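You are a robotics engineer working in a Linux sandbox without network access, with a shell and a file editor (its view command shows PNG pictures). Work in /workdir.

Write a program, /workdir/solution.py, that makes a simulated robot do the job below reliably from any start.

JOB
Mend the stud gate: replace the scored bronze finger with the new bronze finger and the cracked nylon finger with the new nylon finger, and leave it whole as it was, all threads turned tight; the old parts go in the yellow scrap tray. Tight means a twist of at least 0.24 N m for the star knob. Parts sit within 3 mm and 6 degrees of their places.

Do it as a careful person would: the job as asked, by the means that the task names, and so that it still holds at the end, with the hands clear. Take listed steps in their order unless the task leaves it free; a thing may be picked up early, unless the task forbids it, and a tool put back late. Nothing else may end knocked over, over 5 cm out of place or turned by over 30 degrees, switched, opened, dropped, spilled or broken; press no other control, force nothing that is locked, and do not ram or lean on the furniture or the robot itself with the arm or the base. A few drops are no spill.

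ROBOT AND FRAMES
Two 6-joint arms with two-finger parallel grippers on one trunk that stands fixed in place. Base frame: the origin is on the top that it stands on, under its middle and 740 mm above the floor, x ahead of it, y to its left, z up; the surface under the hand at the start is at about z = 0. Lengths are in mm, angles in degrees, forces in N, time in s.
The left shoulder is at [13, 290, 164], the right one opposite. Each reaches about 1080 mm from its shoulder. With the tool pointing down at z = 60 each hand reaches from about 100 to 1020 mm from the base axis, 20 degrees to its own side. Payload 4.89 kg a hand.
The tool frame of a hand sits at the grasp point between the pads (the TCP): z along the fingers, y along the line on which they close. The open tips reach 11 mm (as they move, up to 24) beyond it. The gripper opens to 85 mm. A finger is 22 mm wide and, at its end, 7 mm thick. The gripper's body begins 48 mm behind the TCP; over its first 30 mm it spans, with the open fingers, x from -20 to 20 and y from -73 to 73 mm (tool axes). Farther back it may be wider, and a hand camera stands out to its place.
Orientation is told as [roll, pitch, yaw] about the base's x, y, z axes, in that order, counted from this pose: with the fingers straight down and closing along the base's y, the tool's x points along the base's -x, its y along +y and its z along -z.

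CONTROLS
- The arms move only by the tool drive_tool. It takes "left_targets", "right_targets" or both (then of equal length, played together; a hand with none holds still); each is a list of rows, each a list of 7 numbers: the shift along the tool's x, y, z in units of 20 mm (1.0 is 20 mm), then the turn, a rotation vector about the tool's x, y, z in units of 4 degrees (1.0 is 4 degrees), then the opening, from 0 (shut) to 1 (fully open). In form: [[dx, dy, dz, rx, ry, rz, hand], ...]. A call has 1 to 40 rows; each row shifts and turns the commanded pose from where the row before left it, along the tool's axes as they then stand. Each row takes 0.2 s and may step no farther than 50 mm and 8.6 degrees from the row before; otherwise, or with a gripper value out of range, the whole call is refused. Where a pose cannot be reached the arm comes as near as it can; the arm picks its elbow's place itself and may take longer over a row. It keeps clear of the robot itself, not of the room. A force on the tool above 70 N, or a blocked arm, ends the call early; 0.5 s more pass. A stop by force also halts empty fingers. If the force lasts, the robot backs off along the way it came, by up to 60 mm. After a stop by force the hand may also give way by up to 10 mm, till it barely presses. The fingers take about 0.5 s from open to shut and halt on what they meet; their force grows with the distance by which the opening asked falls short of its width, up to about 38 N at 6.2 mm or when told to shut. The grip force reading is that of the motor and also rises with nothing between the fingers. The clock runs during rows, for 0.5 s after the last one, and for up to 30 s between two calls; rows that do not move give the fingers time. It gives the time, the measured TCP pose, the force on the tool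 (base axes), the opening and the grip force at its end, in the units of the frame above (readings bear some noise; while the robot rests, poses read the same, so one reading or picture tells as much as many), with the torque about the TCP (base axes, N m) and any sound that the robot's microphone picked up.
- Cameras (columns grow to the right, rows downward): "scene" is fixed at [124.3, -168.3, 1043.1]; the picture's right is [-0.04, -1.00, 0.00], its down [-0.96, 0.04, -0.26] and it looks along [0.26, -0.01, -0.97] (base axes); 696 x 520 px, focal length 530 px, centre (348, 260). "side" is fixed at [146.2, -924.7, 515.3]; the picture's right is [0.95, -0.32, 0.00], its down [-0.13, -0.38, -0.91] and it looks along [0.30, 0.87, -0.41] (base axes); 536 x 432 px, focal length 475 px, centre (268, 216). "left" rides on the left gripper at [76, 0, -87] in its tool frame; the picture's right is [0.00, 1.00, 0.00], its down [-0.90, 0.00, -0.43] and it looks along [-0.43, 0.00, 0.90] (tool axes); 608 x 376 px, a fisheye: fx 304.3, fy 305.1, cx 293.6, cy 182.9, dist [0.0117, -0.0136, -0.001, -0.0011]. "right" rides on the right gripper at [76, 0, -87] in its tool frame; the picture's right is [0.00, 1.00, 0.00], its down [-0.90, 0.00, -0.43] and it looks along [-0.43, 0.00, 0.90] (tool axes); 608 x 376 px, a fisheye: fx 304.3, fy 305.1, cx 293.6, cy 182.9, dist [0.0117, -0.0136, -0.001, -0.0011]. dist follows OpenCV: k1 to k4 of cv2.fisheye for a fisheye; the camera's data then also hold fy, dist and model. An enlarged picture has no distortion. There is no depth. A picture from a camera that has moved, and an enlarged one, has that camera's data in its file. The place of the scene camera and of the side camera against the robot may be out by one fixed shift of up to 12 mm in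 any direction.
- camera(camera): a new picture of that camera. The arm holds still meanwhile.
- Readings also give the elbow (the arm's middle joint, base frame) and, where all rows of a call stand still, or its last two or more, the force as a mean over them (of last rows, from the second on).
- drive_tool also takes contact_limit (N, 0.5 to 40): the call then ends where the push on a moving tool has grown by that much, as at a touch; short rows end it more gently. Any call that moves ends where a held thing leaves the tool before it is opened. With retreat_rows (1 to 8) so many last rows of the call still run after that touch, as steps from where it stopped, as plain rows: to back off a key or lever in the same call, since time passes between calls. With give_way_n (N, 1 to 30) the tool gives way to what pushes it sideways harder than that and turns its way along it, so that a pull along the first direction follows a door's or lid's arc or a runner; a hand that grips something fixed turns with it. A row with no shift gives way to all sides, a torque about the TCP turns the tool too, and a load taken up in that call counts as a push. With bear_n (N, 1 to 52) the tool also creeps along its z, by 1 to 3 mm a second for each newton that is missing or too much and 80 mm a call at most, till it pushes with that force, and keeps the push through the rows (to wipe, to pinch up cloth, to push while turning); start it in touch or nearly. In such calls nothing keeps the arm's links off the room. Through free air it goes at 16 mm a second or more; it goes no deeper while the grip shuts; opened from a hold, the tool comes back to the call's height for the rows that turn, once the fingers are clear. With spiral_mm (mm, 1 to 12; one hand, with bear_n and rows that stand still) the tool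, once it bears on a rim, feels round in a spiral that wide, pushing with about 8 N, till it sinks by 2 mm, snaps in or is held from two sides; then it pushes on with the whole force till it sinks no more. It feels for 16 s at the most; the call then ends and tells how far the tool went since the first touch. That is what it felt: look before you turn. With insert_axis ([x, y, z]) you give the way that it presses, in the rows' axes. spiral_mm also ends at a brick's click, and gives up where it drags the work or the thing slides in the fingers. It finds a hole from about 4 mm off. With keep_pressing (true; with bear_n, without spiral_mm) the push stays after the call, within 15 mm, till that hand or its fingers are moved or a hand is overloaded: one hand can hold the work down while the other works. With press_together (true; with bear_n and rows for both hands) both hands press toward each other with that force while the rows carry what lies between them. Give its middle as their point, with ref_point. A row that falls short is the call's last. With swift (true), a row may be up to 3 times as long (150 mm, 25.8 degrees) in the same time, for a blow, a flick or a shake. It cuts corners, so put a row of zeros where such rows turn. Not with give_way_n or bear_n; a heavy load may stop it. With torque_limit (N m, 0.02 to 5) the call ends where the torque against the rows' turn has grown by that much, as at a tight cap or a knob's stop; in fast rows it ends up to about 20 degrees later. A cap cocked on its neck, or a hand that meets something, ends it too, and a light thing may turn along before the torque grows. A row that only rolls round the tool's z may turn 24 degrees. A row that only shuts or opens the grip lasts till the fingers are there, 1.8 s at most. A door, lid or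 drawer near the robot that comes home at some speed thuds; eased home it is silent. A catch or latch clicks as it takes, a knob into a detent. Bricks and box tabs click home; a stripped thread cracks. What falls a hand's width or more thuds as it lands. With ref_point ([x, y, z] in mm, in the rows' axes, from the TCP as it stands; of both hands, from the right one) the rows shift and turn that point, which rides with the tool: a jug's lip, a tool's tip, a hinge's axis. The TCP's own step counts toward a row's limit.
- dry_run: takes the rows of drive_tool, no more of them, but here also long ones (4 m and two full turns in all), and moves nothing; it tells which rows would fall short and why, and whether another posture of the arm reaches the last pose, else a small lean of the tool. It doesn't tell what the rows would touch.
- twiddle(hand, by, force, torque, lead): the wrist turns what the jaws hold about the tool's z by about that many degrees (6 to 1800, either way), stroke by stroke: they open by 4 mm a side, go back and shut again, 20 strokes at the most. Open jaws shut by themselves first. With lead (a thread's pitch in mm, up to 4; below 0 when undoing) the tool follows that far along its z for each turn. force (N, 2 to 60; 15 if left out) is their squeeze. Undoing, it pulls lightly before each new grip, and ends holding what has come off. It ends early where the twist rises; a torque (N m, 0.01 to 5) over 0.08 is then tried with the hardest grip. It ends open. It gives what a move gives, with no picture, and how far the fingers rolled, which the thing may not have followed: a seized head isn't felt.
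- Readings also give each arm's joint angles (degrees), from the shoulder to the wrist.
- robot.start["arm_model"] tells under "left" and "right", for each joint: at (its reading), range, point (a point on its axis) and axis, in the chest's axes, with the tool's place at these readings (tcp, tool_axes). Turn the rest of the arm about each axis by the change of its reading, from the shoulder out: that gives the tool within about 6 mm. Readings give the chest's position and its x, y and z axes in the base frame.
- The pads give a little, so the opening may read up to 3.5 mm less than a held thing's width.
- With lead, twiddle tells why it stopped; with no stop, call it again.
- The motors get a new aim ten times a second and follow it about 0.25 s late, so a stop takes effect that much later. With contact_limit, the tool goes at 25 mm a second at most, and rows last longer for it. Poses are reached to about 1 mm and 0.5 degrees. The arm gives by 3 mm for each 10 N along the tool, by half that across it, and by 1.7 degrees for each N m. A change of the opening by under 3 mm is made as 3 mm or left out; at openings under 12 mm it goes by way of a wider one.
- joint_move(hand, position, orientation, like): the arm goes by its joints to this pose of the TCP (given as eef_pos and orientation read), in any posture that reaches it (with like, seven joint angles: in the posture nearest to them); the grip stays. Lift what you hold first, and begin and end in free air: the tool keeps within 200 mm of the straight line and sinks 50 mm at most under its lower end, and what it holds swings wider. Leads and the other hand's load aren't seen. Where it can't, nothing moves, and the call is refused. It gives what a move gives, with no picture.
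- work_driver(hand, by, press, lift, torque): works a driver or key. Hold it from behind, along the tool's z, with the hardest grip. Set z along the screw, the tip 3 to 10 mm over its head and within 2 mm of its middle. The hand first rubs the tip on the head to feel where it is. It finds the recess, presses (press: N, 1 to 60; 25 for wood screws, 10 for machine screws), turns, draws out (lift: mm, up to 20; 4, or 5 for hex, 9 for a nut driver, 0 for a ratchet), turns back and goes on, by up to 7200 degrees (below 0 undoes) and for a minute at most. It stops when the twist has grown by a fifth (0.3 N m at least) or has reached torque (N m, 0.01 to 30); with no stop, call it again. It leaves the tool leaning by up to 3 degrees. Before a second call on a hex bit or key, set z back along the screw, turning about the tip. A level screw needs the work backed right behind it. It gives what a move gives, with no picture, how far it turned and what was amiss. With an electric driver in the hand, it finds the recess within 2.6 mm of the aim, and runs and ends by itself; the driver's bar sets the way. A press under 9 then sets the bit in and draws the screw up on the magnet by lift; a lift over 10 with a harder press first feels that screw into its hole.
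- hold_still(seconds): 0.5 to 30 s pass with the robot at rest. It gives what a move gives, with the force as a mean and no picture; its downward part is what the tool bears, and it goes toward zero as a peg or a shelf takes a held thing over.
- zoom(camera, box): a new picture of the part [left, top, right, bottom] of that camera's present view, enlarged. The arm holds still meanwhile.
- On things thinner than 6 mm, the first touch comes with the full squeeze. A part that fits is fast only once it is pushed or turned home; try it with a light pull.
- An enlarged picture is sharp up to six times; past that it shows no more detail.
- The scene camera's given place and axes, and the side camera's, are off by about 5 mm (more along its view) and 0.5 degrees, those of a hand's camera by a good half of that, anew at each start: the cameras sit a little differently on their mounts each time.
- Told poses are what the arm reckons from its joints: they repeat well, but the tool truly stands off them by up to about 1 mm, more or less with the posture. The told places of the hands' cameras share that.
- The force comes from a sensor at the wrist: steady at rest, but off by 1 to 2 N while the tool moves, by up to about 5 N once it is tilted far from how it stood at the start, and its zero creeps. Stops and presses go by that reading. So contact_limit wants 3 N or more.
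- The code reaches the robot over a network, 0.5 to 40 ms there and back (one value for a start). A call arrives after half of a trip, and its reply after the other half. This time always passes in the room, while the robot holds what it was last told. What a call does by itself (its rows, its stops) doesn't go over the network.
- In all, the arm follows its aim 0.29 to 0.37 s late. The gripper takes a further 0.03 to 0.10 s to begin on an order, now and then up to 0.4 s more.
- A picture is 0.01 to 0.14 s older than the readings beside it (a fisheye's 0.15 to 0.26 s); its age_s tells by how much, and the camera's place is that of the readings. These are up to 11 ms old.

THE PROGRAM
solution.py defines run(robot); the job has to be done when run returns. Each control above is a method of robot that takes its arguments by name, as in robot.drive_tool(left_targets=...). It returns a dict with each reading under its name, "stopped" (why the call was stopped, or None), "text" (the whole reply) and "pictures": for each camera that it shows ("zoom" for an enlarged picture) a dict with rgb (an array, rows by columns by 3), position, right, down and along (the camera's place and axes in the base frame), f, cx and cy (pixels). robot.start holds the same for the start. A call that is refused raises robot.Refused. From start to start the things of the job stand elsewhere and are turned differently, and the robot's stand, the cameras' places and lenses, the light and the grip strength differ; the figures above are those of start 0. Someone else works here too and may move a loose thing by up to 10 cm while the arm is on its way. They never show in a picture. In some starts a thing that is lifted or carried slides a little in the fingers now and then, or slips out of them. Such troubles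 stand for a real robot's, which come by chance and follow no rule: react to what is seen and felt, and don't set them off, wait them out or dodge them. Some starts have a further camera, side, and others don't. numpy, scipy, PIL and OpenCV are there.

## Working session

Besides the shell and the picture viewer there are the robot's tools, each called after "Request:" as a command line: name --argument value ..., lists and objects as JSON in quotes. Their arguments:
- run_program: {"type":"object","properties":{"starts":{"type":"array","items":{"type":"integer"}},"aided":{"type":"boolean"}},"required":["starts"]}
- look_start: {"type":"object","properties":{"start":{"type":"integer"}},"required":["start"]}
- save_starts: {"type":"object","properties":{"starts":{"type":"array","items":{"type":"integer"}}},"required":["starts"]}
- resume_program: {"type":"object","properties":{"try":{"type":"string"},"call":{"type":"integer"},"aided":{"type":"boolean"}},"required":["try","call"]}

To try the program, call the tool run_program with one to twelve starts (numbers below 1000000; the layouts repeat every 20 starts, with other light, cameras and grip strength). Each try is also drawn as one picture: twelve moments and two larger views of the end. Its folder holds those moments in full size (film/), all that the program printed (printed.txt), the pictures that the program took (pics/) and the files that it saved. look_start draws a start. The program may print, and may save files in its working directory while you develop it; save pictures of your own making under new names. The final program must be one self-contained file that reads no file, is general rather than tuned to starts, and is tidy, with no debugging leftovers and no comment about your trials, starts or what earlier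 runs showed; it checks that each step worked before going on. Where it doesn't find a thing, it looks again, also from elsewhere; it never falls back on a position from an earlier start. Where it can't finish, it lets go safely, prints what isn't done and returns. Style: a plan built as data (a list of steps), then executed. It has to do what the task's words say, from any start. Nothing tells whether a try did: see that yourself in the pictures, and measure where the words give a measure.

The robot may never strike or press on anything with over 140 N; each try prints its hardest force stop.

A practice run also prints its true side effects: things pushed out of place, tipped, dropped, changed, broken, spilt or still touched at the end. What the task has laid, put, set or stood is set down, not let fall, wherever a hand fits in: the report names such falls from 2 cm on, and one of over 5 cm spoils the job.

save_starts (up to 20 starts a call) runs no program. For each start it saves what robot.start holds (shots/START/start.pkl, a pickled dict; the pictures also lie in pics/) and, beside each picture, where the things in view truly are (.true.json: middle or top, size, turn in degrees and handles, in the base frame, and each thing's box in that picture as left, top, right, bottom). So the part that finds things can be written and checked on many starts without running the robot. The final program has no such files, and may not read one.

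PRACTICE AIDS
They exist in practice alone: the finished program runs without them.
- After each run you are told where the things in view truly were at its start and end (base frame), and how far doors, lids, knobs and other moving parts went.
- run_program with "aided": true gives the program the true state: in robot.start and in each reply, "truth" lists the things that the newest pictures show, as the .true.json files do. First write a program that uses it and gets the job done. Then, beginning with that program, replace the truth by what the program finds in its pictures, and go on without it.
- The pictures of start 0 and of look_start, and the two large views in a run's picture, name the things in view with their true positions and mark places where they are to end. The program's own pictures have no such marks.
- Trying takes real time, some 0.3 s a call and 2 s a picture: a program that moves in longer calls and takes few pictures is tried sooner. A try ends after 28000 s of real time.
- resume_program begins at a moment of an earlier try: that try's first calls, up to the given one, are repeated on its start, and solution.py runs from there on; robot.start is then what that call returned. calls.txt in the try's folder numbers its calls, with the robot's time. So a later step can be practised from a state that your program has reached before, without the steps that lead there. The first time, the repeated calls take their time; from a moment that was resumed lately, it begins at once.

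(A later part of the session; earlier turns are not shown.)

Request:
run_program --starts '[66,73,67,70,75,64]' --aided true

```text
start 66: the program ran to its end; ended at 1061 s after 370 calls; force stops 0; side effects: none; picture: runs/035_start66/film.png
truly, at the start (base frame, mm): new bronze finger middle [202.0, -20.0, 10.0], turned -129.0 degrees; new nylon finger middle [395.0, 43.0, 10.0], turned -144.0 degrees; gate cover middle [330.0, -80.0, 48.0], turned -90.0 degrees; star knob middle [330.0, -80.0, 72.0], turned -90.0 degrees; scored bronze finger middle [320.0, -54.0, 40.0], turned -90.0 degrees; cracked nylon finger middle [320.0, -106.0, 40.0], turned -90.0 degrees; gate scrap top [345.0, -285.0, 4.0], turned -90.0 degrees; stud gate leaflet middle [621.0, -65.0, 133.0], turned -86.0 degrees; orange valve middle [385.0, -485.0, 24.0], turned -89.0 degrees; red valve middle [385.0, -543.0, 24.0], turned -87.0 degrees; yellow valve middle [385.0, -601.0, 24.0], turned -85.0 degrees; yellow scrap tray middle [345.0, -285.0, 15.0], turned -90.0 degrees
truly, at the end (base frame, mm): new bronze finger middle [320.0, -54.0, 40.0], turned 90.0 degrees; new nylon finger middle [320.0, -106.0, 40.0], turned -90.0 degrees; gate cover middle [330.0, -80.0, 48.0], turned 90.0 degrees; star knob middle [330.0, -80.0, 72.0], turned -109.0 degrees; scored bronze finger middle [345.0, -255.0, 12.0], turned -90.0 degrees; cracked nylon finger middle [337.0, -232.0, 14.0], turned -91.0 degrees; gate scrap top [345.0, -285.0, 4.0], turned -90.0 degrees; tape measure middle [470.0, 343.0, 33.0], turned -85.0 degrees
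406 Trying again: the scored bronze finger slipped out of the hand.
487 Trying again: the new bronze finger slipped out of the hand.
563 Trying again: the cracked nylon finger slipped out of the hand.
611 Trying again: the new nylon finger slipped out of the hand.
688 Trying again: the gate cover slipped out of the hand.
727 Trying again: the gate cover slipped out of the hand.

start 73: the program ran to its end; ended at 1622 s after 539 calls; force stops 0; side effects: none; picture: runs/035_start73/film.png
truly, at the start (base frame, mm): new bronze finger middle [367.0, 255.0, 10.0], turned -140.0 degrees; new nylon finger middle [176.0, 14.0, 10.0], turned -113.0 degrees; gate cover middle [330.0, -80.0, 48.0], turned -90.0 degrees; star knob middle [330.0, -80.0, 72.0], turned -90.0 degrees; scored bronze finger middle [320.0, -54.0, 40.0], turned -90.0 degrees; cracked nylon finger middle [320.0, -106.0, 40.0], turned -90.0 degrees; gate scrap top [345.0, -285.0, 4.0], turned -90.0 degrees; stud gate leaflet middle [612.0, 57.0, 133.0], turned -109.0 degrees; tape measure middle [470.0, 343.0, 33.0], turned -85.0 degrees; orange valve middle [385.0, -485.0, 24.0], turned -89.0 degrees; red valve middle [385.0, -543.0, 24.0], turned -87.0 degrees; yellow valve middle [385.0, -601.0, 24.0], turned -85.0 degrees; yellow scrap tray middle [345.0, -285.0, 15.0], turned -90.0 degrees
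truly, at the end (base frame, mm): new bronze finger middle [321.0, -54.0, 40.0], turned 90.0 degrees; new nylon finger middle [321.0, -106.0, 40.0], turned -90.0 degrees; gate cover middle [330.0, -80.0, 48.0], turned -90.0 degrees; star knob middle [330.0, -80.0, 72.0], turned -180.0 degrees; scored bronze finger middle [363.0, -233.0, 12.0], turned 135.0 degrees; cracked nylon finger middle [349.0, -293.0, 12.0], turned -103.0 degrees; gate scrap top [347.0, -279.0, 4.0], turned -87.0 degrees; tape measure middle [470.0, 343.0, 33.0], turned -85.0 degrees; stud gate leaflet middle [612.0, 57.0, 133.0], turned -109.0 degrees
344 Trying again: the star knob slipped out of the hand.
390 Trying again: the star knob slipped out of the hand.
450 Trying again: the jaws did not close on the star knob.
628 Trying again: the scored bronze finger slipped out of the hand.
686 Trying again: the new bronze finger slipped out of the hand.
768 Trying again: the cracked nylon finger slipped out of the hand.
822 Trying again: the new nylon finger slipped out of the hand.
877 Trying again: there is no place to look from.
877 Trying again: there is no place to look from.
877 Trying again: there is no place to look from.
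971 Trying again: there is no way to take the new nylon finger.
1050 Trying again: the new nylon finger slipped out of the hand.
1122 Trying again: the new nylon finger slipped out of the hand.
1233 Trying again: the new nylon finger slipped out of the hand.
1342 Trying again: the hand did not get to its place.

start 67: the program ran to its end; ended at 1240 s after 422 calls; force stops 0; side effects: none; picture: runs/035_start67/film.png
truly, at the start (base frame, mm): new bronze finger middle [218.0, 61.0, 10.0], turned 98.0 degrees; new nylon finger middle [388.0, 58.0, 10.0], turned 105.0 degrees; gate cover middle [330.0, -80.0, 48.0], turned -90.0 degrees; star knob middle [330.0, -80.0, 72.0], turned -90.0 degrees; scored bronze finger middle [320.0, -54.0, 40.0], turned -90.0 degrees; cracked nylon finger middle [320.0, -106.0, 40.0], turned -90.0 degrees; gate scrap top [345.0, -285.0, 4.0], turned -90.0 degrees; stud gate leaflet middle [616.0, -22.0, 133.0], turned -98.0 degrees; tape measure middle [470.0, 343.0, 33.0], turned -85.0 degrees; orange valve middle [385.0, -485.0, 24.0], turned -89.0 degrees; red valve middle [385.0, -543.0, 24.0], turned -87.0 degrees; yellow valve middle [385.0, -601.0, 24.0], turned -85.0 degrees; valve island leaflet middle [584.0, -830.0, 133.0], turned -90.0 degrees
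truly, at the end (base frame, mm): new bronze finger middle [320.0, -54.0, 40.0], turned -90.0 degrees; new nylon finger middle [320.0, -106.0, 40.0], turned -90.0 degrees; gate cover middle [330.0, -80.0, 48.0], turned -90.0 degrees; star knob middle [330.0, -80.0, 72.0], turned -180.0 degrees; scored bronze finger middle [343.0, -250.0, 14.0], turned -86.0 degrees; cracked nylon finger middle [350.0, -286.0, 12.0], turned -88.0 degrees; gate scrap top [345.0, -285.0, 4.0], turned -90.0 degrees; tape measure middle [470.0, 343.0, 33.0], turned -85.0 degrees
366 Trying again: the gate cover slipped out of the hand.
479 Trying again: the scored bronze finger slipped out of the hand.
568 Trying again: the cracked nylon finger slipped out of the hand.
623 Trying again: the new nylon finger slipped out of the hand.
670 Trying again: the new nylon finger slipped out of the hand.
783 Trying again: the star knob slipped out of the hand.
862 Trying again: the star knob slipped out of the hand.
942 Trying again: the star knob slipped out of the hand.

start 70: the program ran to its end; ended at 1595 s after 523 calls; force stops 0; side effects: none; picture: runs/035_start70/film.png
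truly, at the start (base frame, mm): new bronze finger middle [229.0, 49.0, 10.0], turned 87.0 degrees; new nylon finger middle [290.0, 115.0, 10.0], turned -88.0 degrees; gate cover middle [330.0, -80.0, 48.0], turned -90.0 degrees; star knob middle [330.0, -80.0, 72.0], turned -90.0 degrees; scored bronze finger middle [320.0, -54.0, 40.0], turned -90.0 degrees; cracked nylon finger middle [320.0, -106.0, 40.0], turned -90.0 degrees; gate scrap top [345.0, -285.0, 4.0], turned -90.0 degrees; stud gate leaflet middle [612.0, -102.0, 133.0], turned -78.0 degrees; orange valve middle [385.0, -485.0, 24.0], turned -89.0 degrees; tape measure middle [470.0, 343.0, 33.0], turned -85.0 degrees; red valve middle [385.0, -543.0, 24.0], turned -87.0 degrees; yellow scrap tray middle [345.0, -285.0, 15.0], turned -90.0 degrees; yellow valve middle [385.0, -601.0, 24.0], turned -85.0 degrees
truly, at the end (base frame, mm): new bronze finger middle [320.0, -54.0, 40.0], turned -90.0 degrees; new nylon finger middle [320.0, -106.0, 40.0], turned -90.0 degrees; gate cover middle [330.0, -80.0, 48.0], turned -90.0 degrees; star knob middle [330.0, -80.0, 72.0], turned -111.0 degrees; scored bronze finger middle [345.0, -255.0, 14.0], turned -90.0 degrees; cracked nylon finger middle [346.0, -315.0, 14.0], turned -90.0 degrees; gate scrap top [345.0, -285.0, 4.0], turned -90.0 degrees; tape measure middle [470.0, 343.0, 33.0], turned -85.0 degrees
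342 Trying again: the star knob slipped out of the hand.
400 Trying again: the star knob slipped out of the hand.
452 Trying again: the star knob slipped out of the hand.
654 Trying again: the gate cover slipped out of the hand.
700 Trying again: the gate cover slipped out of the hand.
748 Trying again: the scored bronze finger slipped out of the hand.
889 Trying again: the new nylon finger slipped out of the hand.
935 Trying again: the new nylon finger slipped out of the hand.
1048 Trying again: the star knob slipped out of the hand.
1275 Trying again: the star knob slipped out of the hand.

start 75: the program ran to its end; ended at 1051 s after 369 calls; force stops 0; side effects: none; picture: runs/035_start75/film.png
truly, at the start (base frame, mm): new bronze finger middle [472.0, 11.0, 10.0], turned -24.0 degrees; new nylon finger middle [370.0, 239.0, 10.0], turned -106.0 degrees; gate cover middle [330.0, -80.0, 48.0], turned -90.0 degrees; star knob middle [330.0, -80.0, 72.0], turned -90.0 degrees; scored bronze finger middle [320.0, -54.0, 40.0], turned -90.0 degrees; cracked nylon finger middle [320.0, -106.0, 40.0], turned -90.0 degrees; gate scrap top [345.0, -285.0, 4.0], turned -90.0 degrees; stud gate leaflet middle [639.0, -110.0, 133.0], turned -94.0 degrees; yellow scrap tray middle [345.0, -285.0, 15.0], turned -90.0 degrees; tape measure middle [470.0, 343.0, 33.0], turned -85.0 degrees; orange valve middle [385.0, -485.0, 24.0], turned -89.0 degrees; red valve middle [385.0, -543.0, 24.0], turned -87.0 degrees; white valve middle [263.0, -485.0, 24.0], turned -95.0 degrees; yellow valve middle [385.0, -601.0, 24.0], turned -85.0 degrees; green valve middle [263.0, -543.0, 24.0], turned -93.0 degrees
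truly, at the end (base frame, mm): new bronze finger middle [321.0, -54.0, 40.0], turned -90.0 degrees; new nylon finger middle [320.0, -106.0, 40.0], turned -90.0 degrees; gate cover middle [330.0, -80.0, 48.0], turned 90.0 degrees; star knob middle [330.0, -80.0, 72.0], turned -177.0 degrees; scored bronze finger middle [345.0, -256.0, 14.0], turned -90.0 degrees; cracked nylon finger middle [345.0, -315.0, 14.0], turned -90.0 degrees; gate scrap top [345.0, -285.0, 4.0], turned -90.0 degrees; tape measure middle [470.0, 343.0, 33.0], turned -85.0 degrees
337 Trying again: the star knob slipped out of the hand.
411 Trying again: the gate cover slipped out of the hand.
526 Trying again: the scored bronze finger slipped out of the hand.
666 Trying again: the new nylon finger slipped out of the hand.
728 Trying again: the gate cover slipped out of the hand.
777 Trying again: the gate cover slipped out of the hand.

start 64: the program ran to its end; ended at 1850 s after 586 calls; force stops 0; side effects: none; picture: runs/035_start64/film.png
truly, at the start (base frame, mm): new bronze finger middle [418.0, 157.0, 10.0], turned 81.0 degrees; new nylon finger middle [382.0, -11.0, 10.0], turned 110.0 degrees; gate cover middle [330.0, -130.0, 48.0], turned -90.0 degrees; star knob middle [330.0, -130.0, 72.0], turned -90.0 degrees; scored bronze finger middle [321.0, -104.0, 40.0], turned -90.0 degrees; cracked nylon finger middle [321.0, -156.0, 40.0], turned -90.0 degrees; gate scrap top [345.0, -335.0, 4.0], turned -90.0 degrees; orange valve middle [385.0, -535.0, 24.0], turned -89.0 degrees; stud gate leaflet middle [646.0, -220.0, 133.0], turned -97.0 degrees; red valve middle [385.0, -593.0, 24.0], turned -87.0 degrees; yellow valve middle [385.0, -651.0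, 24.0], turned -85.0 degrees; yellow scrap tray middle [345.0, -335.0, 15.0], turned -90.0 degrees; white valve middle [263.0, -535.0, 24.0], turned -95.0 degrees; tape measure middle [470.0, 293.0, 33.0], turned -85.0 degrees; green valve middle [263.0, -593.0, 24.0], turned -93.0 degrees
truly, at the end (base frame, mm): new bronze finger middle [320.0, -104.0, 40.0], turned -90.0 degrees; new nylon finger middle [321.0, -156.0, 40.0], turned 90.0 degrees; gate cover middle [330.0, -130.0, 48.0], turned -90.0 degrees; star knob middle [330.0, -130.0, 72.0], turned 37.0 degrees; scored bronze finger middle [345.0, -305.0, 14.0], turned -90.0 degrees; cracked nylon finger middle [344.0, -365.0, 14.0], turned -90.0 degrees; gate scrap top [345.0, -335.0, 4.0], turned -90.0 degrees; tape measure middle [470.0, 293.0, 33.0], turned -85.0 degrees
469 Trying again: the cracked nylon finger slipped out of the hand.
527 Trying again: the new nylon finger slipped out of the hand.
616 Trying again: the new nylon finger slipped out of the hand.
702 Trying again: the new nylon finger slipped out of the hand.
875 Trying again: the new nylon finger slipped out of the hand.
955 Trying again: the gate cover slipped out of the hand.
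1033 Trying again: the star knob slipped out of the hand.
1112 Trying again: the star knob slipped out of the hand.
1161 Trying again: the star knob slipped out of the hand.
1467 Trying again: the jaws did not close on the star knob.
```

```bash
cd /workdir; grep -n "refine new bronze\|refine gate cover\|STRESS" runs/035_start66/log.txt | cut -c1-190 | head -40
```

```text
12:  95.8 #46      refine new bronze finger x2 q=0.88 col=0.95 [203.6 -20.4 9.0] yaw -39.0 up [0.2 2.1 57.3] TRUE d[1.6 -0.4 -1.0] yaw -39 tilt 0 0.3s
37: 349.6 #79    refine gate cover x2 q=0.92 col=0.96 [331.2 -80.8 47.9] yaw 0.0 up [0.4 -0.3 57.3] TRUE d[1.2 -0.8 -0.1] yaw 0 tilt 0 0.0s
40: 356.2 #82    refine gate cover x1 q=0.99 col=0.97 [331.2 -81.0 48.3] yaw -0.2 up [0.0 -0.0 57.3] TRUE d[1.2 -1.0 0.3] yaw 0 tilt 0 0.0s
48: 372.6 #92    refine gate cover x1 q=0.85 col=0.97 [395.0 204.8 10.2] yaw -0.1 up [0.0 0.0 57.3] TRUE d[1.0 -0.2 0.2] yaw 0 tilt 0 0.0s
57: 397.1 #102    STRESS drop scored bronze finger at [338.9 -195.2 53.5] up [-0.0 0.0 1.0]
80: 464.1 #139    refine new bronze finger x2 q=0.88 col=0.96 [203.4 -20.5 8.8] yaw -39.0 up [0.3 2.1 57.3] TRUE d[1.4 -0.5 -1.2] yaw -39 tilt 0 0.0s
83: 469.2 #142    refine new bronze finger x1 q=0.92 col=0.91 [204.1 -20.9 8.8] yaw -39.0 up [0.3 2.1 57.3] TRUE d[2.1 -0.9 -1.2] yaw -39 tilt 0 0.0s
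86: 477.4 #147    STRESS drop new bronze finger at [233.6 -17.8 76.7] up [-0.4 0.4 0.8]
93: 513.8 #165      refine new bronze finger x2 q=0.96 col=0.96 [178.2 -25.7 10.0] yaw -28.0 up [0.0 0.0 57.3] TRUE d[1.2 -0.7 -0.0] yaw 152 tilt 180 0.3s
96: 519.0 #168    refine new bronze finger x1 q=1.00 col=0.92 [178.2 -25.6 10.0] yaw -28.1 up [0.0 0.0 57.3] TRUE d[1.2 -0.6 -0.0] yaw 152 tilt 180 0.0s
105: 537.4 #180    refine new bronze finger x2 q=0.90 col=0.91 [321.3 -54.7 39.6] yaw -0.1 up [-0.3 0.3 57.3] TRUE d[1.3 -0.7 -0.4] yaw 180 tilt 180 0.0s
114: 554.5 #190    STRESS drop cracked nylon finger at [336.0 -232.4 55.8] up [-0.0 0.0 1.0]
130: 602.6 #216    STRESS drop new nylon finger at [396.2 42.7 43.6] up [-0.0 0.0 1.0]
150: 662.7 #251    refine new bronze finger x2 q=0.91 col=0.92 [321.3 -54.9 39.4] yaw -0.0 up [-0.2 -0.0 57.3] TRUE d[1.3 -0.9 -0.6] yaw 180 tilt 180 0.0s
153: 666.7 #253    refine gate cover x1 q=0.99 col=0.96 [394.9 205.0 10.2] yaw 0.0 up [0.0 0.0 57.3] TRUE d[0.9 0.0 0.2] yaw 0 tilt 0 0.0s
156: 673.0 #256    refine gate cover x1 q=0.99 col=0.93 [395.4 205.0 10.2] yaw -0.2 up [0.0 -0.0 57.3] TRUE d[1.4 -0.0 0.2] yaw 0 tilt 0 0.0s
159: 678.2 #259    STRESS drop gate cover at [380.8 143.9 54.9] up [-0.0 0.0 1.0]
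164: 706.2 #275      refine gate cover x2 q=0.93 col=0.97 [378.1 143.4 10.2] yaw -1.8 up [0.0 0.0 57.3] TRUE d[1.1 -0.6 0.2] yaw -2 tilt 0 0.1s
167: 711.8 #278    refine gate cover x1 q=1.00 col=0.94 [378.3 143.4 10.2] yaw -1.9 up [0.0 -0.0 57.3] TRUE d[1.3 -0.6 0.2] yaw -2 tilt 0 0.0s
170: 718.0 #281    STRESS drop gate cover at [343.8 -20.0 96.0] up [0.0 0.0 1.0]
177: 752.5 #299      refine gate cover x2 q=0.79 col=0.90 [409.9 103.9 10.2] yaw 139.2 up [0.0 0.0 -57.3] TRUE d[65.9 122.9 -85.8] yaw 0 tilt 1 0.1s
180: 769.0 #302    refine gate cover x1 q=0.89 col=0.90 [410.3 103.3 10.2] yaw 139.2 up [0.0 -0.0 -57.3] TRUE d[66.3 122.3 -85.8] yaw 0 tilt 1 0.0s
188: 797.5 #312    refine gate cover x1 q=0.88 col=0.87 [395.1 145.9 50.0] yaw 150.4 up [-0.0 -57.3 0.0] TRUE d[1.1 -0.1 -0.0] yaw 247 tilt 90 0.0s
191: 808.0 #315    refine gate cover x1 q=0.99 col=0.91 [395.0 146.3 50.0] yaw 150.5 up [-0.0 -57.3 -0.0] TRUE d[1.0 0.3 0.0] yaw 247 tilt 90 0.0s
200: 832.9 #327    refine gate cover x2 q=0.95 col=0.97 [331.5 -81.0 47.6] yaw 0.0 up [0.4 -0.2 57.3] TRUE d[1.5 -1.0 -0.4] yaw 180 tilt 0 0.0s
```

```bash
cd /workdir && ls && ls runs | tail -12 && wc -l src/*.py && ls runs/035_start66 | head -50
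```

```text
dev
pics
runs
shots
solution.py
src
start0
view
034_start61
034_start66
034_start72
034_start73
034_start77
034_start78
035_start64
035_start66
035_start67
035_start70
035_start73
035_start75
  178 src/a_geom.py
  187 src/b_parts.py
  124 src/c_arm.py
  145 src/d_view.py
  192 src/e_bench.py
  195 src/f_plan.py
  433 src/g_job.py
 1454 total
calls.txt
film
film.png
hold069.pkl
hold086.pkl
hold127.pkl
hold172.pkl
hold239.pkl
hold306.pkl
hold319.pkl
hold336.pkl
log.txt
look016.pkl
look036.pkl
look046.pkl
look056.pkl
look060.pkl
look075.pkl
look079.pkl
look092.pkl
look096.pkl
look110.pkl
look120.pkl
look135.pkl
look139.pkl
look155.pkl
look165.pkl
look180.pkl
look184.pkl
look198.pkl
look208.pkl
look210.pkl
look232.pkl
look247.pkl
look251.pkl
look253.pkl
look275.pkl
look289.pkl
look299.pkl
look312.pkl
look327.pkl
look329.pkl
look347.pkl
look359.pkl
look361.pkl
look365.pkl
look369.pkl
map.png
moves.txt
ov012_search.jpg
```

```bash
cd /workdir && cat src/a_geom.py src/b_parts.py
```

```text
import collections
import contextlib
import functools
import itertools

import cv2
import numpy as np
from scipy import ndimage
from scipy.spatial import ConvexHull
from scipy.spatial.transform import Rotation


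class Setback(Exception):
    """A move went wrong in a way that a new look and another try may mend."""


class Wedged(Setback):
    """The jaws have no room to take a thing where it lies."""


class Stuck(Exception):
    """The job cannot go on."""


# ---------------------------------------------------------------- frames and solids

X, Y, Z = np.eye(3)
TOOL_DOWN = np.diag([-1.0, 1.0, -1.0])


def turn(axis, degrees):
    return Rotation.from_rotvec(np.asarray(axis, float) * np.radians(degrees)).as_matrix()


def frame(origin=(0, 0, 0), axes=None):
    pose = np.eye(4)
    pose[:3, 3] = origin
    if axes is not None:
        pose[:3, :3] = axes
    return pose


def flat(x, y, z=0.0, yaw=0.0):
    return frame((x, y, z), turn(Z, yaw))


def nudge(step):
    """The pose for a shift (mm) and a rotation vector (degrees)."""
    return frame(step[:3], turn(step[3:], 1.0))


def raised(pose, height):
    return frame(Z * height) @ pose


def inverse(pose):
    return frame(-pose[:3, :3].T @ pose[:3, 3], pose[:3, :3].T)


def carry(pose, points):
    return np.asarray(points) @ pose[:3, :3].T + pose[:3, 3]


def carry_all(poses, points):
    return points @ poses[:, :3, :3].transpose(0, 2, 1) + poses[:, None, :3, 3]


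def difference(a, b):
    """The distance (mm) and the angle (degrees) between two poses."""
    step = inverse(a) @ b
    return float(np.linalg.norm(step[:3, 3])), float(np.degrees(Rotation.from_matrix(step[:3, :3]).magnitude()))


def unit(vectors):
    return vectors / (np.linalg.norm(vectors, axis=-1, keepdims=True) + 1e-12)


def angle_between(a, b):
    return float(np.degrees(np.arccos(np.clip(unit(a) @ unit(b), -1, 1))))


def heading(vector):
    return float(np.degrees(np.arctan2(vector[1], vector[0])))


def wrap(degrees):
    return (degrees + 180.0) % 360.0 - 180.0


def spread(points, distance):
    """The points, without those that lie near an earlier one."""
    kept = []
    for point in points:
        if all(np.linalg.norm(point - other) > distance for other in kept):
            kept.append(point)
    return kept


def box(x0, x1, y0, y1):
    (x0, x1), (y0, y1) = sorted((x0, x1)), sorted((y0, y1))
    return np.array([[x0, y0], [x1, y0], [x1, y1], [x0, y1]], float)


def arc(x, y, radius, degrees):
    return np.stack([x + radius * np.cos(np.radians(degrees)), y + radius * np.sin(np.radians(degrees))], 1)


def disc(x, y, radius, sides=16):
    return arc(x, y, radius, np.arange(sides) * 360.0 / sides)


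def rounded(x0, x1, y0, y1, radius):
    corners = box(x0 + radius, x1 - radius, y0 + radius, y1 - radius)
    return np.vstack([arc(x, y, radius, 180 + 90 * k + np.linspace(0, 90, 5)) for k, (x, y) in enumerate(corners)])


class Prism:
    """An outline (anticlockwise) drawn out from z0 to z1. A hollow one is a bore; a smooth one has rounded rims."""

    def __init__(self, outline, z0, z1, drawn=True, solid=True, hollow=False, smooth=False):
        self.outline, self.z0, self.z1 = np.asarray(outline, float), z0, z1
        self.drawn, self.solid, self.hollow, self.smooth = drawn, solid and not hollow, hollow, smooth
        along = unit(np.roll(self.outline, -1, 0) - self.outline)
        self.sides = np.stack([along[:, 1], -along[:, 0], 0 * along[:, 0]], 1)
        self.normals = np.vstack([self.sides, Z, -Z])
        self.offsets = np.r_[(self.sides[:, :2] * self.outline).sum(1), z1, -z0]
        self.middle = np.r_[self.outline.mean(0), (z0 + z1) / 2]
        self.radius = np.hypot(np.linalg.norm(self.outline - self.middle[:2], axis=1).max(), (z1 - z0) / 2)

    def edges(self):
        """Yields each edge's two ends, the normals of its two faces, and whether it is a sharp one."""
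        count = len(self.outline)
        for i in range(count):
            a, b = self.outline[i], self.outline[(i + 1) % count]
            for z, face in ((self.z1, Z), (self.z0, -Z)):
                yield np.r_[a, z], np.r_[b, z], face, face if self.hollow else self.sides[i], not self.smooth
            if not self.hollow:
                sharp = self.sides[i] @ self.sides[i - 1] < 0.5
                yield np.r_[a, self.z0], np.r_[a, self.z1], self.sides[i], self.sides[i - 1], sharp


class Shape:
    """A union of prisms, with points sampled along the edges that show."""

    def __init__(self, prisms, spacing=2.5):
        self.solids = [prism for prism in prisms if prism.solid]
        self.radius = max(np.linalg.norm(prism.middle) + prism.radius for prism in prisms)
        rows = []
        for prism in prisms:
            for a, b, face, other, sharp in prism.edges() if prism.drawn else ():
                length = np.linalg.norm(b - a)
                count = max(1, int(round(length / spacing)))
                for share in (np.arange(count) + 0.5) / count:
                    rows.append(np.r_[a + share * (b - a), (b - a) / length, face, other, sharp, length / count])
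        rows = np.array(rows)
        for face, other in ((slice(6, 9), slice(9, 12)), (slice(9, 12), slice(6, 9))):
            inward = unit(np.cross(np.cross(rows[:, other], rows[:, face]), rows[:, face]))
            rows = rows[self.distance(rows[:, :3] + 0.3 * (rows[:, face] + inward)) > 0.1]
        self.points, self.tangents, self.faces, self.others = (rows[:, k:k + 3] for k in (0, 3, 6, 9))
        self.sharp, self.weights = rows[:, 12] > 0, np.minimum(rows[:, 13] / spacing, 1.0)
        self.low, self.high = self.points.min(0), self.points.max(0)

    def distance(self, points):
        """About how far the points lie outside (negative: inside)."""
        return np.min([(points @ prism.normals.T - prism.offsets).max(-1) for prism in self.solids], 0)

    def entry(self, eye, rays, shrink=0.0):
        """At what share of its length each ray from the eye first enters (inf: never)."""
        first, ways = np.full(len(rays), np.inf), unit(rays)
        for prism in self.solids:
            middle = prism.middle - eye
            near = np.flatnonzero(middle @ middle - (ways @ middle) ** 2 < prism.radius ** 2)
            slope = rays[near] @ prism.normals.T
            share = (prism.offsets - shrink - prism.normals @ eye) / np.where(abs(slope) < 1e-9, 1e-9, slope)
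            enter = np.where(slope <= -1e-9, share, 0.0).max(1)
            leave = np.where(slope > -1e-9, share, np.inf).min(1)
            first[near] = np.minimum(first[near], np.where(enter < leave, enter, np.inf))
        return first


# ---------------------------------------------------------------- the parts' shapes (mm)

SIDES = (1, -1)
SLOT_Y = 26.0
GATE = Shape(
    [Prism(rounded(-80, 90, -75, 75, 6), 0, 8), Prism(box(-40.3, 45.5, -50, 50), 8, 30),
     Prism(box(-40.3, 45.5, -17, 17), 30, 38), Prism(box(47, 85, -43.3, 43.3), 8, 46.5), Prism(disc(0, 0, 4), 38, 68)]
    + [Prism(box(x - 2.6, x + 2.6, -72, 72), 8, 28) for x in (-52, -69)]
    + [prism for side in SIDES for prism in (
        Prism(box(-40.3, 45.5, side * 35, side * 49.5), 30, 38), Prism(disc(33, side * SLOT_Y, 3.8), 30, 43),
        Prism(disc(0, side * 43, 2.9), 38, 47), Prism(disc(75, side * SLOT_Y, 5.5), 46.5, 63, drawn=False))])
FINGER = Shape([Prism([[52.5, 8], [-38.7, 8], [-52.5, 2.1], [-52.5, -2.1], [-38.7, -8], [52.5, -8]], -10, 10),
                Prism(disc(42.5, 0, 4.25), -10, 10, hollow=True)])
COVER = Shape([Prism(rounded(-26, 26, -50, 50, 2.5), 2.25, 10.25), Prism(disc(0, 0, 5), 2.25, 10.25, hollow=True)]
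              + [Prism(rounded(-26, 26, *sorted((side * 36, side * 50)), 2.5), -10.25, 2.25) for side in SIDES])
LOBES = np.arange(0, 360, 9.0)
STAR = arc(0, 0, 17 + 1.8 * np.cos(np.radians(5 * LOBES)) + 0.2 * np.cos(np.radians(10 * LOBES)), LOBES)
KNOB = Shape([Prism(STAR, 2.5, 11.5, solid=False, smooth=True), Prism(disc(0, 0, 15.2), 2.5, 11.5, drawn=False),
              Prism(disc(0, 0, 6), 11.5, 13, smooth=True), Prism(disc(0, 0, 8.8), -13, 2.5),
              Prism(disc(0, 0, 4), -13, 2.5, hollow=True)], 2.0)
TRAY = Shape([Prism(rounded(-85, 85, -65, 65, 10), 0, 30, solid=False), Prism(box(-82, 82, -62, 62), 0, 4, drawn=False),
              Prism(rounded(-82, 82, -62, 62, 7), 4, 30, hollow=True)]
             + [Prism(wall, 0, 30, drawn=False) for side in SIDES
                for wall in (box(side * 82, side * 85, -58, 58), box(-78, 78, side * 62, side * 65))], 4.0)
GRIPPER_AXES = frame(axes=np.stack([Y, Z, X], 1))


def tip_reach(opening):
    """How far the jaws' tips stand beyond the grasp point."""
    return np.sqrt(57.5 ** 2 - (opening / 2 - 5.5) ** 2) - 33.2


@functools.lru_cache(None)
def gripper(opening):
    """The gripper at an opening, in GRIPPER_AXES of the tool."""
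    jaw, tip = opening / 2, tip_reach(opening)
    outlines = [(11, box(jaw, jaw + 7.5, tip - 37.5, tip)),
                (10, [[jaw + 2, tip - 37], [jaw + 8, tip - 18], [jaw + 32, tip - 47], [68, tip - 92], [30, -90]]),
                (20, [[jaw + 2, tip - 40], [jaw + 14, tip - 42], [22, -84], [7, -75]])]
    prisms = [Prism(box(-38, 38, -145, -60), -23, 23), Prism(box(-26, 26, -145, -66), -40, 40),
              Prism(box(-22, 22, -122, -72), -60, -40)]
    for side in SIDES:
        for half_width, outline in outlines:
            outline = np.array(outline, float) * [side, 1]
            prisms.append(Prism(outline[ConvexHull(outline).vertices], -half_width, half_width))
    return Shape(prisms, 9.0)


# The tool's pose in the part's frame, the width between the jaws, a price, and the gap that the hand needs to other things.
Grip = collections.namedtuple("Grip", "pose width cost least_gap", defaults=(0.0, 0.3))


def pinches(axis, width, middles, depths):
    """Grips across an axis from all round it. Depth is by how much the tips reach past it."""
    start = unit(np.cross(axis, [0, 1, 0] if abs(axis[2]) > 0.9 else Z))
    grips = []
    for side, degrees, middle, depth in itertools.product(SIDES, range(0, 360, 15), middles, depths):
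        way = turn(axis, degrees) @ start
        axes = np.stack([np.cross(side * axis, way), side * axis, way], 1)
        cost = 0.05 * np.linalg.norm(middle) + 0.15 * (max(depths) - depth)
        grips.append(Grip(frame(middle + (depth - tip_reach(width)) * way, axes), width, cost))
    return grips


class Kind:
    """A shape and what goes with it.

    rests: the turns in which it lies still. lookalikes: turns that are easily mistaken for the true one.
    symmetries: turns that change nothing. spins: turns that it may take unnoticed. coloured: the part that bears its colour.
    berth: an extra gap that the hand leaves it, for thin walls.
    """

    def __init__(self, shape, rests=(), lookalikes=(), symmetries=(), spins=(), grips=(), coloured=None, berth=0.0):
        poses = lambda turns: [frame(axes=axes) for axes in (np.eye(3), *turns)]
        self.shape, self.lookalikes, self.symmetries, self.spins = shape, poses(lookalikes), poses(symmetries), poses(spins)
        self.rests = [raised(pose, -carry(pose, shape.points)[:, 2].min()) for pose in poses(rests)]
        coloured, self.berth = coloured or shape, berth
        spots = np.random.default_rng(0).uniform(coloured.low - 7, coloured.high + 7, (8000, 3))
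        gaps = coloured.distance(spots)
        self.core, self.halo = spots[gaps < -0.7][:110], spots[(gaps > 2.5) & (gaps < 7)][:130]
        self.bulk = np.vstack([shape.points[::4], self.core])
        self.grips = [grip for grip in grips
                      if gripper(round(grip.width) + 4).distance(carry(inverse(grip.pose @ GRIPPER_AXES), self.bulk)).min() > 0]

    def foot(self, pose):
        return carry(pose, self.shape.points)[:, 2].min()

    def offset(self, pose, other):
        """How far its points lie apart at two poses, at the most."""
        points = carry(other, self.bulk)
        return min(np.linalg.norm(carry(pose @ twin, self.bulk) - points, axis=1).max() for twin in self.symmetries)

    def lies_flat(self, pose):
        return any(angle_between(pose[2, :3], rest[2, :3]) < 0.3 and abs(pose[2, 3] - rest[2, 3]) < 0.2 for rest in self.rests)

    def variants(self, pose):
        """The pose, its lookalikes, and each of them turned into the nearest attitude of rest."""
        poses, foot = [], self.foot(pose)
        for other in [pose @ lookalike for lookalike in self.lookalikes]:
            up = max((other[:3, :3] @ rest[2, :3] for rest in self.rests), key=lambda up: up[2])
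            level = frame(other[:3, 3], turn(unit(np.cross(up, Z)), angle_between(up, Z)) @ other[:3, :3])
            poses.append(raised(other, foot - self.foot(other)))
            if not self.lies_flat(poses[-1]):
                poses.append(raised(level, foot * (foot > 3) - self.foot(level)))
        return poses


COVER_SEAT = flat(0, 0, 48.25)
KNOB_SEAT, KNOB_ON_STUD = flat(0, 0, 71.5), flat(0, 0, 79.0)
FINGER_SEATS = [flat(-9.5, side * SLOT_Y, 40) for side in SIDES]
GATE_KIND = Kind(GATE, lookalikes=[turn(Z, 180)], coloured=Shape([Prism(box(-26, 26, -50, 50), 48, 58.5)]))
TRAY_KIND = Kind(TRAY, symmetries=[turn(Z, 180)], coloured=Shape([Prism(box(-85, 85, -65, 65), 0, 30)]), berth=3.0)
WALL_GRIPS = [Grip(flat(0, 0, 0, yaw) @ frame((along, wall, 17 + tip_reach(3)), turn(Z, spin) @ TOOL_DOWN), 3.0, abs(along) / 50)
              for yaw, wall in ((0, 63.5), (90, 83.5), (180, 63.5), (-90, 83.5)) for along in (0, -35, 35) for spin in (0, 180)]
FINGER_KIND = Kind(
    FINGER, rests=[turn(X, 180), turn(X, 90), turn(X, -90), turn(Y, 90)],
    lookalikes=[turn(Z, 180), turn(X, 90), turn(X, 90) @ turn(Z, 180)], symmetries=[turn(X, 180)],
    grips=pinches(Y, 16, [x * X for x in range(-30, 41, 10)], (-3, 0.3, 5))
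    + pinches(Z, 20, [x * X for x in range(-40, 41, 10)], (-3, 0.3, 4)))
COVER_KIND = Kind(
    COVER, rests=[turn(X, 180), turn(X, 90), turn(X, -90), turn(Y, 90), turn(Y, -90)],
    lookalikes=[turn(X, 180)], symmetries=[turn(Z, 180)],
    grips=pinches(X, 52, [y * Y + 6 * Z for y in range(-36, 37, 18)], (2, 7, 12))
    + pinches(X, 52, [side * 43 * Y - 2 * Z for side in SIDES], (1, 6)) + pinches(Z, 20.5, [side * 43 * Y for side in SIDES], (0, 8)))
KNOB_KIND = Kind(
    KNOB, rests=[turn(X, 180), turn(Y, 90) @ turn(Z, 18), turn(Y, 56)], lookalikes=[turn(X, 180)],
    spins=[turn(Z, degrees) for degrees in (18, -18, 36)],
    grips=[grip for across in arc(0, 0, 1, np.arange(0, 180, 18)) for grip in
           pinches(np.r_[across, 0], 36, [7 * Z], (5, 10, 16)) + pinches(np.r_[across, 0], 17.6, [-10 * Z], (0, 5))]
    + pinches(Z, 26, [0 * Z], (3, 7)))

# Each colour's shades: the middle and the spread of redness, blueness and brightness against the mat.
SHADES = {
    "green": [((0.0, 0.0, -0.05), (0.025, 0.025, 0.25)), ((0.0, -0.01, -0.5), (0.04, 0.04, 0.3))],
    "steel": [((0.24, -0.01, -1.0), (0.06, 0.08, 0.6)), ((0.25, 0.03, -0.2), (0.02, 0.03, 0.35)),
              ((0.21, 0.1, 0.5), (0.02, 0.03, 0.25))],
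    "blue": [((-0.24, 0.64, -0.8), (0.1, 0.08, 0.5)), ((-0.17, 0.6, -0.1), (0.06, 0.1, 0.3))],
    "yellow": [((0.46, -1.36, -0.35), (0.09, 0.4, 0.35)), ((0.42, -0.76, 0.25), (0.03, 0.2, 0.25))],
    "gold": [((0.32, -0.52, -0.4), (0.06, 0.12, 0.45)), ((0.43, -0.46, 0.25), (0.045, 0.08, 0.35)),
             ((0.2, -0.25, 0.8), (0.05, 0.08, 0.15))],
    "white": [((0.17, 0.01, -0.15), (0.035, 0.045, 0.3)), ((0.21, 0.065, 0.55), (0.02, 0.025, 0.25))],
    "black": [((0.22, 0.1, -1.6), (0.05, 0.06, 0.35)), ((0.21, 0.14, -0.9), (0.025, 0.03, 0.4))],
    "khaki": [((0.27, -0.12, -0.8), (0.04, 0.07, 0.45)), ((0.28, -0.07, 0.1), (0.02, 0.03, 0.25))],
    "brown": [((0.34, -0.11, -1.5), (0.06, 0.1, 0.45)), ((0.36, -0.11, -0.7), (0.03, 0.05, 0.3))],
}
SHADES["black and brass"] = SHADES["black"] + SHADES["gold"]


def likeness(tones, colour):
    misfits = [(((tones - np.float32(middle)) / np.float32(spread)) ** 2).sum(-1) for middle, spread in SHADES[colour]]
    return (1 + np.min(misfits, 0) / 6) ** -4.5


class Thing:
    """A thing with its believed pose (None while unknown). It rides with its bearer: the gate, the tray or the hand."""

    def __init__(self, name, kind, colour, body_colour=None):
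        self.name, self.kind, self.shape = name, kind, kind.shape
        self.colour, self.body_colour = colour, body_colour or colour
        self.loose = len(kind.rests) > 1
        self.bearer = self.local = self.seat = self.width = None
        self.unsure, self.tight, self.misses = False, False, 0

    @property
    def pose(self):
        if self.bearer is None:
            return self.local
        return None if self.bearer.pose is None else self.bearer.pose @ self.local

    @pose.setter
    def pose(self, pose):
        self.local = pose if self.bearer is None else inverse(self.bearer.pose) @ pose

    @property
    def hold(self):
        """The grip in which the hand has it. Being only an estimate, it is allowed to seem to touch things."""
        return Grip(inverse(self.local), self.width, least_gap=-3.0)

    def distance_to(self, other):
        return other.shape.distance(carry(inverse(other.pose) @ self.pose, self.kind.bulk)).min()

    def ride(self, bearer, local=None):
        pose, self.bearer, self.local = self.pose, bearer, local
        if local is None:
            self.pose = pose
```

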